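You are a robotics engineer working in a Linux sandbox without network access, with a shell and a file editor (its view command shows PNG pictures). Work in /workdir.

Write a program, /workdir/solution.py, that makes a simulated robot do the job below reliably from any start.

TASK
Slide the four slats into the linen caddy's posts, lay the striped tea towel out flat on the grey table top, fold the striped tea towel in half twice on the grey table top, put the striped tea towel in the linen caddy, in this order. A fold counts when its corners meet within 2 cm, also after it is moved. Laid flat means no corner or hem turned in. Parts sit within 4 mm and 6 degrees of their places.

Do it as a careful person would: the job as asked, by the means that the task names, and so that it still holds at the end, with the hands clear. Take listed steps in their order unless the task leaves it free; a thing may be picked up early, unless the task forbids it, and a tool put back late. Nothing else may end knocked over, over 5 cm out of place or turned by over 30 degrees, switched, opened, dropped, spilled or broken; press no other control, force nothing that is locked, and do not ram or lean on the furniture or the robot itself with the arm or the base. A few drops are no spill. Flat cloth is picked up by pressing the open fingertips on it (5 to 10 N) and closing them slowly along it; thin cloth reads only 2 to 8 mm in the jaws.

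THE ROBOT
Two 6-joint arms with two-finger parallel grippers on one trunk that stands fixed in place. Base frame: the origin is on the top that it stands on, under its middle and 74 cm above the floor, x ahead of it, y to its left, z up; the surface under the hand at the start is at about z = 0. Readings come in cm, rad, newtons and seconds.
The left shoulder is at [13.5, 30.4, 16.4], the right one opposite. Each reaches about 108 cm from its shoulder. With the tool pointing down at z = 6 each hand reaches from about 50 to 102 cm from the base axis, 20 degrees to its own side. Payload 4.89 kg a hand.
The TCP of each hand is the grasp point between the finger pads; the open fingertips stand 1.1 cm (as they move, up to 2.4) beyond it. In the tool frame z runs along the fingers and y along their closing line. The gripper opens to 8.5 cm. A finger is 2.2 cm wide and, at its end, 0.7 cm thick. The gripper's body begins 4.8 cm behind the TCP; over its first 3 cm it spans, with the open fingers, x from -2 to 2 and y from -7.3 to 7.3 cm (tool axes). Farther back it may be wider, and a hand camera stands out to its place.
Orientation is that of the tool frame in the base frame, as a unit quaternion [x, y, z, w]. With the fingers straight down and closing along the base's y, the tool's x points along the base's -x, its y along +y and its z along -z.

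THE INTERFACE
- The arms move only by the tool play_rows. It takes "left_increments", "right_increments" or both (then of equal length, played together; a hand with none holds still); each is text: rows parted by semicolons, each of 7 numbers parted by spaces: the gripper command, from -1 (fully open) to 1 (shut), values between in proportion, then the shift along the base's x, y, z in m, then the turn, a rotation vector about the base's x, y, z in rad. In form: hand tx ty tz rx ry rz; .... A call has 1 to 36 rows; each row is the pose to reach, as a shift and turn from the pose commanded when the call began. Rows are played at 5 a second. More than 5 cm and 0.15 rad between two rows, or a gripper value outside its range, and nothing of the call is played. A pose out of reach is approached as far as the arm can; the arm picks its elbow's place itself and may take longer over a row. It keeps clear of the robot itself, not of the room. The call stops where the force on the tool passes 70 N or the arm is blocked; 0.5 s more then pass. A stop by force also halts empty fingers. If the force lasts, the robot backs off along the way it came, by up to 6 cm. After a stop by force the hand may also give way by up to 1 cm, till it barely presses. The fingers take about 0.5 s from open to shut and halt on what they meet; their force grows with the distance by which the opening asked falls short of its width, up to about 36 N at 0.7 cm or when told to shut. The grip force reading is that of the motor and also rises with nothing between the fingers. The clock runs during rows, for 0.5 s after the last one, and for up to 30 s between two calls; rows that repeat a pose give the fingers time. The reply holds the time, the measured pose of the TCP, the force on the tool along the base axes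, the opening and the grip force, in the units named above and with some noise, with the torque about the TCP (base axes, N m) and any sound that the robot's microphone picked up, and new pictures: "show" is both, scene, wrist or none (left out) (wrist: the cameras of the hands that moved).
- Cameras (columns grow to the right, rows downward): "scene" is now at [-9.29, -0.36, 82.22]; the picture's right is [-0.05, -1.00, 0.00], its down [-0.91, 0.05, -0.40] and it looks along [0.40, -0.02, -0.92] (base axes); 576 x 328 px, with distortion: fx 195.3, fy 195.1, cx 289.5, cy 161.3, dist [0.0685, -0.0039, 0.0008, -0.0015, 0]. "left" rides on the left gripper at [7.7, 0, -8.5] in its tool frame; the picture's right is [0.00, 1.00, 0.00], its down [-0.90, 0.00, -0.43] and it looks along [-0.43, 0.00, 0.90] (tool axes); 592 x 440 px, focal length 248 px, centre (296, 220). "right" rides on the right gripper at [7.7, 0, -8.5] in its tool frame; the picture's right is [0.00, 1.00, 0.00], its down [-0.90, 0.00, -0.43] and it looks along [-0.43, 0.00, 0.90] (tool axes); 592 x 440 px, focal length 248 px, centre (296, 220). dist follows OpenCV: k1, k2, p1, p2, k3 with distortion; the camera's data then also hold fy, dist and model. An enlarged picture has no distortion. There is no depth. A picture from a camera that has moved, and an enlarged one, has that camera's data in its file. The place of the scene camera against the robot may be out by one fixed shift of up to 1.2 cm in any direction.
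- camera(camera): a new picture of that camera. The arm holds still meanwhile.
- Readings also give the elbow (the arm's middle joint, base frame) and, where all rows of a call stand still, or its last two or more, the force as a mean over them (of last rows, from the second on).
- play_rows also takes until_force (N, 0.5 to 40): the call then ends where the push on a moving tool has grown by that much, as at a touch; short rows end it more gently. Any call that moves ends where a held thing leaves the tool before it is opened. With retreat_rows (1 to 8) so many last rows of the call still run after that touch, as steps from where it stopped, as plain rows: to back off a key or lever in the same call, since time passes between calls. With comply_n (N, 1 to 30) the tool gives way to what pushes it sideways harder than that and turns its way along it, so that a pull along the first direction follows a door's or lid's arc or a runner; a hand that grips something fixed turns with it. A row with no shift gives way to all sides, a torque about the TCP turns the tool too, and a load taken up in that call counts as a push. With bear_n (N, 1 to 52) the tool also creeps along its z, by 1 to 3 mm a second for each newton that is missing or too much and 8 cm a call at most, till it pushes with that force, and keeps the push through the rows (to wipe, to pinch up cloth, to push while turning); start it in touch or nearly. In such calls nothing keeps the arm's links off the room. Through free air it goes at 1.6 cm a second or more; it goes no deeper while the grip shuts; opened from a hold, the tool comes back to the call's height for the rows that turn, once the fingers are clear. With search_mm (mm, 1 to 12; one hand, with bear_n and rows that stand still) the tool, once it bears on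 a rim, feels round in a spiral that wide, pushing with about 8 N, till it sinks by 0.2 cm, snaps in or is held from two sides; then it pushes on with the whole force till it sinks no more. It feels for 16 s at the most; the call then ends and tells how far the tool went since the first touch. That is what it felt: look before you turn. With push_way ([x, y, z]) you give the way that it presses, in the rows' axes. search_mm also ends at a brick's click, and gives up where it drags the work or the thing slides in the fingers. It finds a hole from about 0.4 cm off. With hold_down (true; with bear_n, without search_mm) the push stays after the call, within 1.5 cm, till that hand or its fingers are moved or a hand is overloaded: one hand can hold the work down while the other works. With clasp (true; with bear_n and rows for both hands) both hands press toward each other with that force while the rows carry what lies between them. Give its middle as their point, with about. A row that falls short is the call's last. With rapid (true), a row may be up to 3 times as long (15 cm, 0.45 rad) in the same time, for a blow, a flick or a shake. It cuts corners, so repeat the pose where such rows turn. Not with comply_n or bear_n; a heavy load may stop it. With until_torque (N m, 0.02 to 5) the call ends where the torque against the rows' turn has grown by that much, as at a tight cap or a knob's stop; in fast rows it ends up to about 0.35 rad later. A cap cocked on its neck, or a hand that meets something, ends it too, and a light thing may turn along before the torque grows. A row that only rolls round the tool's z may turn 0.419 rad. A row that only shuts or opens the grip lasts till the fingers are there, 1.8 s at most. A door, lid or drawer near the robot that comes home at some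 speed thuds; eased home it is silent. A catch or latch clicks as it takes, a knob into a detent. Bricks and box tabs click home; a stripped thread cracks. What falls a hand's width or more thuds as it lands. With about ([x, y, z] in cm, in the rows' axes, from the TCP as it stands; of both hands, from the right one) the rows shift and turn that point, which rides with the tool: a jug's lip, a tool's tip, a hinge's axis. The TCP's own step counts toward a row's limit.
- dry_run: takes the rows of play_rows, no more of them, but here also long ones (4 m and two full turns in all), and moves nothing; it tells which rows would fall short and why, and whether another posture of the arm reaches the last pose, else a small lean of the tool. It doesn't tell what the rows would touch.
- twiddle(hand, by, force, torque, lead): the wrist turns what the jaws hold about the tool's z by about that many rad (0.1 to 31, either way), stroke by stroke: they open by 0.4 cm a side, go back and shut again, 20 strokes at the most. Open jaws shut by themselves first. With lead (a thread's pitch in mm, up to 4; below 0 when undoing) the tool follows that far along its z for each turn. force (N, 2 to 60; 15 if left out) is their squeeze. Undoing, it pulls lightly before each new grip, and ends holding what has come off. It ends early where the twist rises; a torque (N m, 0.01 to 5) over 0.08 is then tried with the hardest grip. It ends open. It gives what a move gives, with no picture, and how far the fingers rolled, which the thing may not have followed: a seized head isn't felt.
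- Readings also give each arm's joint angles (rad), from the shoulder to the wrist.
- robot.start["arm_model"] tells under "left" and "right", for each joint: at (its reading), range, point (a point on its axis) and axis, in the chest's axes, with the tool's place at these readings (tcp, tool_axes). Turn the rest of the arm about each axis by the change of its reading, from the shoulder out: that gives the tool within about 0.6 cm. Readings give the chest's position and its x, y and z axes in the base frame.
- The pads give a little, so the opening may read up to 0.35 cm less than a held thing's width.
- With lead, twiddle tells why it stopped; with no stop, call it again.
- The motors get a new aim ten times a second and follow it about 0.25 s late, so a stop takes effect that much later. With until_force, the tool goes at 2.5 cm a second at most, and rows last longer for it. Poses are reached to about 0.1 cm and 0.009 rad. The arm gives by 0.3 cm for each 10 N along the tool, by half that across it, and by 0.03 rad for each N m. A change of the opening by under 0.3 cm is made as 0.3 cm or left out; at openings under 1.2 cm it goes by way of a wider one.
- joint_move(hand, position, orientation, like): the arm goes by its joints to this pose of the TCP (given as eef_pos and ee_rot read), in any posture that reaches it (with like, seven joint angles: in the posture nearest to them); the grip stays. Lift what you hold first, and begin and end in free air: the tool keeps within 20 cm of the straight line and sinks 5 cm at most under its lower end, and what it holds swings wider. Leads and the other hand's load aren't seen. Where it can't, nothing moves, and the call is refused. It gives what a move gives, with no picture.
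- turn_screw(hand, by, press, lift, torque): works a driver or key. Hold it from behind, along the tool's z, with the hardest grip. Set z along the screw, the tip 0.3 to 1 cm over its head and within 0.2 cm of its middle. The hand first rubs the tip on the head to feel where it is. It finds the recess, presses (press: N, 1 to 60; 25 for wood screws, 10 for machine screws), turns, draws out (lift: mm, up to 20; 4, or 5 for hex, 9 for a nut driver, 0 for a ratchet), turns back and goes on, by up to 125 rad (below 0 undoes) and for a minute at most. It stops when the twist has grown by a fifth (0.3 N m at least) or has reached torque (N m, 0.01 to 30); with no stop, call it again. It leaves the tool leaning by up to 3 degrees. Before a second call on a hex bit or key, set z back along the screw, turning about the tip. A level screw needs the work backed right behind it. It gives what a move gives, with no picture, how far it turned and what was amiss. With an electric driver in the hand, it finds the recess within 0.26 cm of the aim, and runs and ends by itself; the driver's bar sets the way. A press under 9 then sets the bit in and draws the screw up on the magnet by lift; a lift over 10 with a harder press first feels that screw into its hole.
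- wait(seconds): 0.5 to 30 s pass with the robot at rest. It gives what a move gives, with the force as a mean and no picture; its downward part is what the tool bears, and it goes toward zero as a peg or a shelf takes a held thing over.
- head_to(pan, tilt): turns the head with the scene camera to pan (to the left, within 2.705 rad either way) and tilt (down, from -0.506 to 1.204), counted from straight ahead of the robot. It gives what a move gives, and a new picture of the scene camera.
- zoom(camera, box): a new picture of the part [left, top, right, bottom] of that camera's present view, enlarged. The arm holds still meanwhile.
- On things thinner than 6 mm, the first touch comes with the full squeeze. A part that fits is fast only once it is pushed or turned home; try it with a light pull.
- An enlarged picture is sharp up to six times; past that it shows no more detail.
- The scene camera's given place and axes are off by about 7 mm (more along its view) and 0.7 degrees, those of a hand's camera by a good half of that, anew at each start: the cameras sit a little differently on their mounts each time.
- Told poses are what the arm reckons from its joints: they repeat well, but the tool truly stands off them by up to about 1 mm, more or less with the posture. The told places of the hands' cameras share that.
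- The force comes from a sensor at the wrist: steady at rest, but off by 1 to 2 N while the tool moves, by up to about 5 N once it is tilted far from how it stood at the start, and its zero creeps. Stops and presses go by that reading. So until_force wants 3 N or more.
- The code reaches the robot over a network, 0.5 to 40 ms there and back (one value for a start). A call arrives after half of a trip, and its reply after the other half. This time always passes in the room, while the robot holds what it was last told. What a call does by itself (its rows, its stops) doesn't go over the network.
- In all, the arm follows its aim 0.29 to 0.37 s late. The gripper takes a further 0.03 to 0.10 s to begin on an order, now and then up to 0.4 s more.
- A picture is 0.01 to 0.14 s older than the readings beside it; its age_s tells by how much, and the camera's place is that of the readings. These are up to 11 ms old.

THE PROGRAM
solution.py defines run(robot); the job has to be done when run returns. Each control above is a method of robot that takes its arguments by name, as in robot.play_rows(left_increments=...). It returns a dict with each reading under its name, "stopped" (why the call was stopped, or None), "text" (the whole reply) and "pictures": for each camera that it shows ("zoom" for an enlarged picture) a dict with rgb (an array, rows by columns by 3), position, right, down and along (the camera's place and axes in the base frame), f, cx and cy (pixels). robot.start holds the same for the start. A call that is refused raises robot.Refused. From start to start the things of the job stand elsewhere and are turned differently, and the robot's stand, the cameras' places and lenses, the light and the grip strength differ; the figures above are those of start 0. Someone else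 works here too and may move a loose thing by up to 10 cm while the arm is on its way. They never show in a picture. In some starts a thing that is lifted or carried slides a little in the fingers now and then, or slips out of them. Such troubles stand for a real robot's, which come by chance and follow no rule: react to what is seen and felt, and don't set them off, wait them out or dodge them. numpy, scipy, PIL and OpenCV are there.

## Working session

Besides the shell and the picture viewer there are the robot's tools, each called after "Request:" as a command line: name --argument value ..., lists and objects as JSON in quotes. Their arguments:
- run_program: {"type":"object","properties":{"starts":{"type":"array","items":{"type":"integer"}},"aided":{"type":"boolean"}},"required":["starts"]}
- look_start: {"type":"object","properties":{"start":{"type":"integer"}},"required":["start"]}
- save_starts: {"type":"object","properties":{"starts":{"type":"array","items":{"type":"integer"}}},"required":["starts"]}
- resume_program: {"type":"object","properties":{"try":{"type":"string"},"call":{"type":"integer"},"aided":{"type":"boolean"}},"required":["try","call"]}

Start 0 reads:
clock: 0.0
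left_eef_pos: [39.27, 47.56, 29.92]
left_ee_rot: [0.0, 1.0, 0.0, 0.0]
left_wrist_force: [0.0, 0.0, 0.0]
left_wrist_torque: [0.0, 0.0, 0.0]
left_opening: 8.53
left_grip_force: 0.1
left_joint angles: [-0.574, -0.445, 0.0, 2.032, 1.588, 1.571, -0.574]
left_elbow: [-8.89, 31.49, 54.8]
right_eef_pos: [47.42, 0.71, 29.67]
right_ee_rot: [0.0, 1.0, -0.001, 0.0]
right_wrist_force: [0.0, 0.0, 0.0]
right_wrist_torque: [0.0, 0.0, 0.0]
right_opening: 8.53
right_grip_force: 0.0
right_joint angles: [0.574, 0.215, 0.0, 1.459, 1.672, 1.573, 0.574]
right_elbow: [13.19, -36.5, 57.9]
chest position: [-0.01, 0.0, 16.4]
chest axes: [[1.0, -0.0004, 0.0], [0.0004, 1.0, 0.0], [0.0, 0.0, 1.0]]
head pan, tilt: [-0.054, 1.157]
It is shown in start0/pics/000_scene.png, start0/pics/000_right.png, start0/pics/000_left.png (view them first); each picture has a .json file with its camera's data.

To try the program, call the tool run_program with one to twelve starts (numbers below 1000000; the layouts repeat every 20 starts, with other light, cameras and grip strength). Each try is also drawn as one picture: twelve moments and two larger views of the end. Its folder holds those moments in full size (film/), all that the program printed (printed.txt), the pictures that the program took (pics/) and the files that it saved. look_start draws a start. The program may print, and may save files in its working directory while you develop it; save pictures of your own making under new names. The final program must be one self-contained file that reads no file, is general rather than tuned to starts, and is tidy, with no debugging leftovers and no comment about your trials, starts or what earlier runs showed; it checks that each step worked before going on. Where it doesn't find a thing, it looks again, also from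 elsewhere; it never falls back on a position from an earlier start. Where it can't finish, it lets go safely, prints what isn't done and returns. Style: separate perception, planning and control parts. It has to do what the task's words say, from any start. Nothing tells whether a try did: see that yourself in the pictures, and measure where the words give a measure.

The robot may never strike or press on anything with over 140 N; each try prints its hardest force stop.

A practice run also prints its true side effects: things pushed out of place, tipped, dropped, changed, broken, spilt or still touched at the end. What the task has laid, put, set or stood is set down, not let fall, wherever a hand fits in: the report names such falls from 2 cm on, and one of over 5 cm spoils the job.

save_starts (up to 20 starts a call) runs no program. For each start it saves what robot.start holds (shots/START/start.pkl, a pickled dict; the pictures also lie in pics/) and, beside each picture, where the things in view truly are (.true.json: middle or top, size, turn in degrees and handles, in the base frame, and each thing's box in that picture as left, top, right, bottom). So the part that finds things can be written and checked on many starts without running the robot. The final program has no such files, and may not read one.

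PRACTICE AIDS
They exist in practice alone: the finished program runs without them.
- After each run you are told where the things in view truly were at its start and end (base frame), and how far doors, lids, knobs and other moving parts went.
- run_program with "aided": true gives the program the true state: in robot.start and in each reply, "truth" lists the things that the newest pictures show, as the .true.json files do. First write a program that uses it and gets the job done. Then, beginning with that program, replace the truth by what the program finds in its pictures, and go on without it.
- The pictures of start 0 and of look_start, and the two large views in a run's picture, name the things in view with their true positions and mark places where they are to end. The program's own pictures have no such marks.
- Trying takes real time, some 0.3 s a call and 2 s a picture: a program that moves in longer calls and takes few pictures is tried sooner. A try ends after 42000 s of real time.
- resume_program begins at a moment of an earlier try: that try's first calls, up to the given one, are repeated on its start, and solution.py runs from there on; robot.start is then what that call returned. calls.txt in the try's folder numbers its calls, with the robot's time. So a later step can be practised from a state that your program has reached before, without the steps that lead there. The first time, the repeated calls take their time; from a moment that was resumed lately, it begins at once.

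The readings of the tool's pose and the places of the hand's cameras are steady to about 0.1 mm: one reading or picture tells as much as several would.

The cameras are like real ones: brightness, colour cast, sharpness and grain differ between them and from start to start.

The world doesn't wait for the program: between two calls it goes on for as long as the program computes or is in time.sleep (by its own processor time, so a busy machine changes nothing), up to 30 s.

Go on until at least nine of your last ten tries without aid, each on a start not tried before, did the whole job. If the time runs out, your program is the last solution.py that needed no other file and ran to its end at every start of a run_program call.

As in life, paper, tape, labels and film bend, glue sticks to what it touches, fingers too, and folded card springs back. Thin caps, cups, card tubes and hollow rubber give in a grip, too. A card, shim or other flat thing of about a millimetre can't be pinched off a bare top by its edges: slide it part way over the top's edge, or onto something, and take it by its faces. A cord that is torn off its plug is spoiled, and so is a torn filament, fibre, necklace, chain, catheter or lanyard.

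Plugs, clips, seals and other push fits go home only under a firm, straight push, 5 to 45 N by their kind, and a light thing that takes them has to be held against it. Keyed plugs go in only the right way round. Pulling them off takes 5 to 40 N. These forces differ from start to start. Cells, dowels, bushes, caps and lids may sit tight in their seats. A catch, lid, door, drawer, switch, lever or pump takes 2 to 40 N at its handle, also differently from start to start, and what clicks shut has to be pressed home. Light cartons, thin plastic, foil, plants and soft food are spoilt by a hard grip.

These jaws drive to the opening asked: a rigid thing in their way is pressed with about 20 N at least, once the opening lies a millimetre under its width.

```bash
cd /workdir && ls -laR . | head -50 && cat start0/pics/*.json; nproc; free -g; python3 -V
```

```text
.:
total 16
drwxr-xr-x  4 agent agent 4096 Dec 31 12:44 .
drwxr-xr-x 22 root  root  4096 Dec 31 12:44 ..
drwxr-xr-x  2 agent agent 4096 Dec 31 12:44 pics
drwxr-xr-x  3 agent agent 4096 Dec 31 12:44 start0

./pics:
total 8
drwxr-xr-x 2 agent agent 4096 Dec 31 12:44 .
drwxr-xr-x 4 agent agent 4096 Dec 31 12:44 ..

./start0:
total 12
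drwxr-xr-x 3 agent agent 4096 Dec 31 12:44 .
drwxr-xr-x 4 agent agent 4096 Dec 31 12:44 ..
drwxr-xr-x 2 agent agent 4096 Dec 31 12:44 pics

./start0/pics:
total 1104
drwxr-xr-x 2 agent agent   4096 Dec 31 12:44 .
drwxr-xr-x 3 agent agent   4096 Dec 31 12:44 ..
-rw-r--r-- 1 agent agent    191 Jan  1  1970 000_left.json
-rw-r--r-- 1 agent agent 380080 Jan  1  1970 000_left.png
-rw-r--r-- 1 agent agent    187 Jan  1  1970 000_right.json
-rw-r--r-- 1 agent agent 391824 Jan  1  1970 000_right.png
-rw-r--r-- 1 agent agent    273 Jan  1  1970 000_scene.json
-rw-r--r-- 1 agent agent 334071 Jan  1  1970 000_scene.png
{"position": [31.64, 47.61, 38.35], "right": [0.0009, 1.0, 0.001], "down": [0.9026, -0.0012, 0.4305], "along": [0.4305, 0.0004, -0.9026], "f": 247.5, "cx": 296.0, "cy": 220.0, "age_s": 0.022}{"position": [39.75, 0.8, 38.2], "right": [0.0012, 1.0, -0.0013], "down": [0.9029, -0.0005, 0.43], "along": [0.43, -0.0017, -0.9029], "f": 247.5, "cx": 296.0, "cy": 220.0, "age_s": 0.049}{"position": [-9.29, -0.36, 82.22], "right": [-0.0542, -0.9985, 0.0], "down": [-0.914, 0.0496, -0.4026], "along": [0.402, -0.0218, -0.9154], "f": 195.3, "cx": 289.5, "cy": 161.3, "fy": 195.1, "dist": [0.0685, -0.0039, 0.0008, -0.0015, 0], "model": "radial", "age_s": 0.041}2
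               total        used        free      shared  buff/cache   available
Mem:               3           0           3           0           0           3
Swap:              0           0           0
Python 3.13.15
```

View /workdir/start0/pics/000_scene.png

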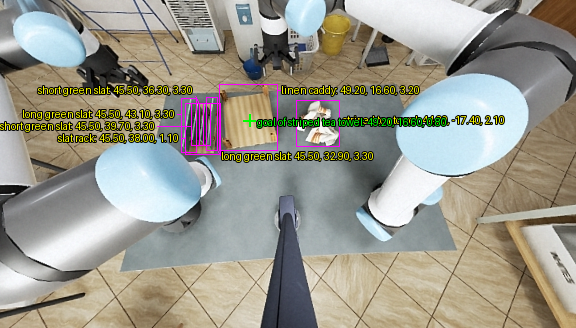

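View /workdir/start0/pics/000_right.png

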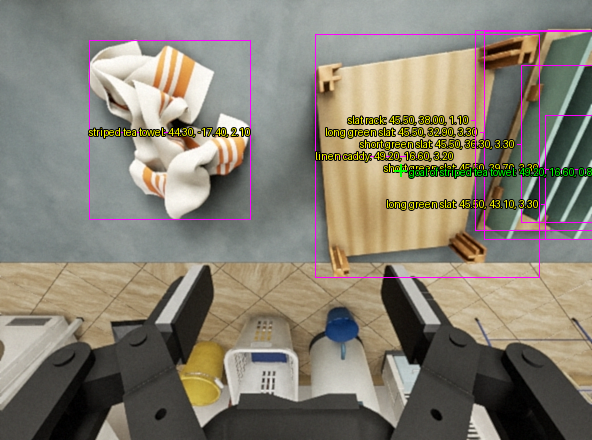

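View /workdir/start0/pics/000_left.png

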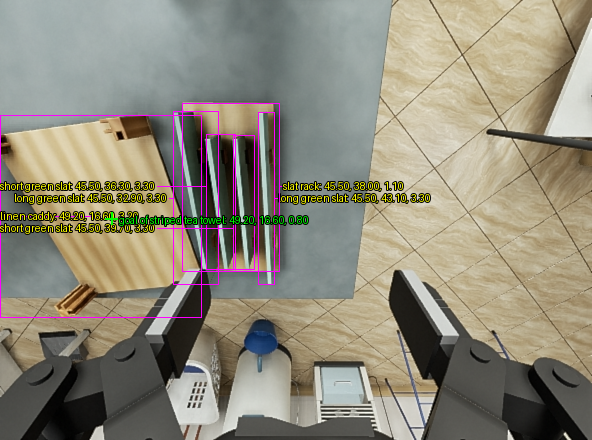

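Request:
save_starts --starts '[0,1,2,3,4,5,6,7,8,9,10,11,12,13,14,15,16,17,18,19]'

```text
shots/0: start.pkl, pics/000_scene.true.json, pics/000_right.true.json, pics/000_left.true.json
shots/1: start.pkl, pics/000_scene.true.json, pics/000_right.true.json, pics/000_left.true.json
shots/2: start.pkl, pics/000_scene.true.json, pics/000_right.true.json, pics/000_left.true.json
shots/3: start.pkl, pics/000_scene.true.json, pics/000_right.true.json, pics/000_left.true.json
shots/4: start.pkl, pics/000_scene.true.json, pics/000_right.true.json, pics/000_left.true.json
shots/5: start.pkl, pics/000_scene.true.json, pics/000_right.true.json, pics/000_left.true.json
shots/6: start.pkl, pics/000_scene.true.json, pics/000_right.true.json, pics/000_left.true.json
shots/7: start.pkl, pics/000_scene.true.json, pics/000_right.true.json, pics/000_left.true.json
shots/8: start.pkl, pics/000_scene.true.json, pics/000_right.true.json, pics/000_left.true.json
shots/9: start.pkl, pics/000_scene.true.json, pics/000_right.true.json, pics/000_left.true.json
shots/10: start.pkl, pics/000_scene.true.json, pics/000_right.true.json, pics/000_left.true.json
shots/11: start.pkl, pics/000_scene.true.json, pics/000_right.true.json, pics/000_left.true.json
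shots/12: start.pkl, pics/000_scene.true.json, pics/000_right.true.json, pics/000_left.true.json
shots/13: start.pkl, pics/000_scene.true.json, pics/000_right.true.json, pics/000_left.true.json
shots/14: start.pkl, pics/000_scene.true.json, pics/000_right.true.json, pics/000_left.true.json
shots/15: start.pkl, pics/000_scene.true.json, pics/000_right.true.json, pics/000_left.true.json
shots/16: start.pkl, pics/000_scene.true.json, pics/000_right.true.json, pics/000_left.true.json
shots/17: start.pkl, pics/000_scene.true.json, pics/000_right.true.json, pics/000_left.true.json
shots/18: start.pkl, pics/000_scene.true.json, pics/000_right.true.json, pics/000_left.true.json
shots/19: start.pkl, pics/000_scene.true.json, pics/000_right.true.json, pics/000_left.true.json
```

```bash
cd /workdir && ls shots/0 shots/0/pics; cat shots/0/pics/000_scene.true.json; echo; cat shots/0/pics/000_right.true.json; echo; python3 -c "
import pickle
d=pickle.load(open('shots/0/start.pkl','rb'))
for k,v in d.items():
    if k=='pictures':
        for c,p in v.items(): print(c,{a:(b if a!='rgb' else b.shape) for a,b in p.items()})
    else: print(k,':',v)
"; pip list 2>/dev/null
```

```text
shots/0:
pics
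start.pkl

shots/0/pics:
000_left.json
000_left.png
000_left.true.json
000_right.json
000_right.png
000_right.true.json
000_scene.json
000_scene.png
000_scene.true.json
{"time_s": 0.0, "things": [{"name": "linen caddy", "centre": [49.2, 16.6, 3.2], "size": [23.5, 29.5, 6.4], "yaw": 97.0, "tilt": 0, "foot_top_z": [0.0, 6.4], "box": [219, 84, 277, 150]}, {"name": "long green slat", "centre": [45.5, 32.9, 3.3], "size": [25.9, 0.6, 5.0], "yaw": 180.0, "tilt": 0, "foot_top_z": [0.8, 5.8], "box": [206, 97, 217, 150]}, {"name": "short green slat", "centre": [45.5, 36.3, 3.3], "size": [19.9, 0.6, 5.0], "yaw": 180.0, "tilt": 0, "foot_top_z": [0.8, 5.8], "box": [199, 103, 210, 145]}, {"name": "short green slat", "centre": [45.5, 39.7, 3.3], "size": [19.9, 0.6, 5.0], "yaw": 180.0, "tilt": 0, "foot_top_z": [0.8, 5.8], "box": [191, 103, 203, 145]}, {"name": "long green slat", "centre": [45.5, 43.1, 3.3], "size": [25.9, 0.6, 5.0], "yaw": 180.0, "tilt": 0, "foot_top_z": [0.8, 5.8], "box": [181, 98, 196, 152]}, {"name": "striped tea towel", "centre": [44.3, -17.4, 2.1], "corners": [[35.5, -24.8, 1.7], [53.1, -24.0, 0.1], [48.0, -7.8, 1.2], [35.9, -10.3, 0.1]], "top_z": 6.2, "own_corners": [[32.4, -19.8, 0.1], [35.9, -10.3, 0.1], [41.0, -10.1, 0.1], [53.1, -24.0, 0.1]], "lies_open": 0.21, "box": [296, 100, 339, 146]}, {"name": "grey table top", "top": [27.0, -1.0, 0.0], "size": [118.9, 79.0], "yaw": 90.0}, {"name": "linen caddy", "top": [49.2, 16.6, 0.8], "size": [20.9, 26.9], "yaw": 97.0}, {"name": "slat rack", "centre": [45.5, 38.0, 1.1], "size": [12.5, 28.0, 2.2], "yaw": 90.0, "tilt": 0, "foot_top_z": [0.0, 2.2], "box": [185, 103, 220, 154]}]}
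{"time_s": 0.0, "things": [{"name": "linen caddy", "centre": [49.2, 16.6, 3.2], "size": [23.5, 29.5, 6.4], "yaw": 97.0, "tilt": 0, "foot_top_z": [0.0, 6.4], "box": [315, 34, 539, 277]}, {"name": "long green slat", "centre": [45.5, 32.9, 3.3], "size": [25.9, 0.6, 5.0], "yaw": 180.0, "tilt": 0, "foot_top_z": [0.8, 5.8], "box": [484, 31, 592, 239]}, {"name": "short green slat", "centre": [45.5, 36.3, 3.3], "size": [19.9, 0.6, 5.0], "yaw": 180.0, "tilt": 0, "foot_top_z": [0.8, 5.8], "box": [521, 65, 592, 222]}, {"name": "short green slat", "centre": [45.5, 39.7, 3.3], "size": [19.9, 0.6, 5.0], "yaw": 180.0, "tilt": 0, "foot_top_z": [0.8, 5.8], "box": [545, 115, 592, 222]}, {"name": "long green slat", "centre": [45.5, 43.1, 3.3], "size": [25.9, 0.6, 5.0], "yaw": 180.0, "tilt": 0, "foot_top_z": [0.8, 5.8], "box": [545, 169, 592, 239]}, {"name": "striped tea towel", "centre": [44.3, -17.4, 2.1], "corners": [[35.5, -24.8, 1.7], [53.1, -24.0, 0.1], [48.0, -7.8, 1.2], [35.9, -10.3, 0.1]], "top_z": 6.2, "own_corners": [[32.4, -19.8, 0.1], [35.9, -10.3, 0.1], [41.0, -10.1, 0.1], [53.1, -24.0, 0.1]], "lies_open": 0.21, "box": [89, 40, 250, 219]}, {"name": "grey table top", "top": [27.0, -1.0, 0.0], "size": [118.9, 79.0], "yaw": 90.0}, {"name": "linen caddy", "top": [49.2, 16.6, 0.8], "size": [20.9, 26.9], "yaw": 97.0}, {"name": "slat rack", "centre": [45.5, 38.0, 1.1], "size": [12.5, 28.0, 2.2], "yaw": 90.0, "tilt": 0, "foot_top_z": [0.0, 2.2], "box": [475, 30, 592, 230]}]}
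stopped : None
text : clock: 0.0
left_eef_pos: [39.27, 47.56, 29.92]
left_ee_rot: [0.0, 1.0, 0.0, 0.0]
left_wrist_force: [0.0, 0.0, 0.0]
left_wrist_torque: [0.0, 0.0, 0.0]
left_opening: 8.53
left_grip_force: 0.1
left_joint angles: [-0.574, -0.445, 0.0, 2.032, 1.588, 1.571, -0.574]
left_elbow: [-8.89, 31.49, 54.8]
right_eef_pos: [47.42, 0.71, 29.67]
right_ee_rot: [0.0, 1.0, -0.001, 0.0]
right_wrist_force: [0.0, 0.0, 0.0]
right_wrist_torque: [0.0, 0.0, 0.0]
right_opening: 8.53
right_grip_force: 0.0
right_joint angles: [0.574, 0.215, 0.0, 1.459, 1.672, 1.573, 0.574]
right_elbow: [13.19, -36.5, 57.9]
chest position: [-0.01, 0.0, 16.4]
chest axes: [[1.0, -0.0004, 0.0], [0.0004, 1.0, 0.0], [0.0, 0.0, 1.0]]
head pan, tilt: [-0.054, 1.157]
clock : 0.0
left_eef_pos : [39.27, 47.56, 29.92]
left_ee_rot : [0.0, 1.0, 0.0, 0.0]
left_wrist_force : [0.0, 0.0, 0.0]
left_wrist_torque : [0.0, 0.0, 0.0]
left_opening : 8.53
left_grip_force : 0.1
left_joint angles : [-0.574, -0.445, 0.0, 2.032, 1.588, 1.571, -0.574]
left_elbow : [-8.89, 31.49, 54.8]
right_eef_pos : [47.42, 0.71, 29.67]
right_ee_rot : [0.0, 1.0, -0.001, 0.0]
right_wrist_force : [0.0, 0.0, 0.0]
right_wrist_torque : [0.0, 0.0, 0.0]
right_opening : 8.53
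right_grip_force : 0.0
right_joint angles : [0.574, 0.215, 0.0, 1.459, 1.672, 1.573, 0.574]
right_elbow : [13.19, -36.5, 57.9]
chest position : [-0.01, 0.0, 16.4]
chest axes : [[1.0, -0.0004, 0.0], [0.0004, 1.0, 0.0], [0.0, 0.0, 1.0]]
head pan, tilt : [-0.054, 1.157]
scene {'position': array([-9.29, -0.36, 82.22]), 'right': array([-0.0542, -0.9985,  0.    ]), 'down': array([-0.914 ,  0.0496, -0.4026]), 'along': array([ 0.402 , -0.0218, -0.9154]), 'f': 195.3, 'cx': 289.5, 'cy': 161.3, 'fy': 195.1, 'dist': array([ 0.0685, -0.0039,  0.0008, -0.0015,  0.    ]), 'model': 'radial', 'age_s': 0.041, 'rgb': (328, 576, 3)}
right {'position': array([39.75,  0.8 , 38.2 ]), 'right': array([ 0.0012,  1.    , -0.0013]), 'down': array([ 9.029e-01, -5.000e-04,  4.300e-01]), 'along': array([ 0.43  , -0.0017, -0.9029]), 'f': 247.5, 'cx': 296.0, 'cy': 220.0, 'age_s': 0.049, 'rgb': (440, 592, 3)}
left {'position': array([31.64, 47.61, 38.35]), 'right': array([9.e-04, 1.e+00, 1.e-03]), 'down': array([ 0.9026, -0.0012,  0.4305]), 'along': array([ 4.305e-01,  4.000e-04, -9.026e-01]), 'f': 247.5, 'cx': 296.0, 'cy': 220.0, 'age_s': 0.022, 'rgb': (440, 592, 3)}
arm_model : {'left': {'at': [-0.57456, -0.44436, 0.0, 2.03156, 1.58755, 1.57097, -0.57491], 'range': [[-2.96706, 2.96706], [-1.65806, 1.95477], [0.0, 0.0], [0.03491, 2.86234], [-1.15192, 4.76475], [-2.96706, 2.96706], [-3.05433, 3.05433]], 'point': [[6.0, 42.0, 0.0], [13.5, 30.42, 0.0], [13.5, 30.42, 0.0], [-8.95, 31.48, 38.38], [23.95, 52.79, 37.73], [30.85, 42.13, 37.73], [39.25, 47.56, 27.73]], 'axis': [[0.0, 0.0, -1.0], [-0.5435, 0.8394, 0.0], [0.0, 0.0, 0.0], [-0.5435, 0.8394, 0.0], [0.5435, -0.8394, 0.0], [0.8394, 0.5435, 0.0003], [-0.0001, -0.0003, 1.0]], 'slides': [False, False, False, False, False, False, False], 'tcp': [39.25, 47.57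, 13.53], 'tool_axes': [[-1.0, 0.0004, -0.0001], [0.0004, 1.0, 0.0003], [0.0001, 0.0003, -1.0]]}, 'right': {'at': [0.57386, 0.2145, 0.0, 1.45944, 1.6722, 1.57184, 0.57439], 'range': [[-2.96706, 2.96706], [-1.65806, 1.95477], [0.0, 0.0], [0.03491, 2.86234], [-1.15192, 4.76475], [-2.96706, 2.96706], [-3.05433, 3.05433]], 'point': [[6.0, -42.0, 0.0], [-1.49, -30.41, 0.0], [-1.49, -30.41, 0.0], [13.21, -36.5, 41.53], [45.96, -15.33, 37.5], [39.06, -4.67, 37.5], [47.45, 0.74, 27.48]], 'axis': [[0.0, 0.0, 1.0], [-0.5429, 0.8398, 0.0], [0.0, 0.0, 0.0], [-0.5429, 0.8398, 0.0], [0.5429, -0.8398, 0.0], [-0.8398, -0.5429, 0.0017], [-0.0009, -0.0019, -1.0]], 'slides': [False, False, False, False, False, False, False], 'tcp': [47.44, 0.72, 13.27], 'tool_axes': [[-1.0, 0.0004, 0.0009], [0.0004, 1.0, -0.0019], [-0.0009, -0.0019, -1.0]]}}
```

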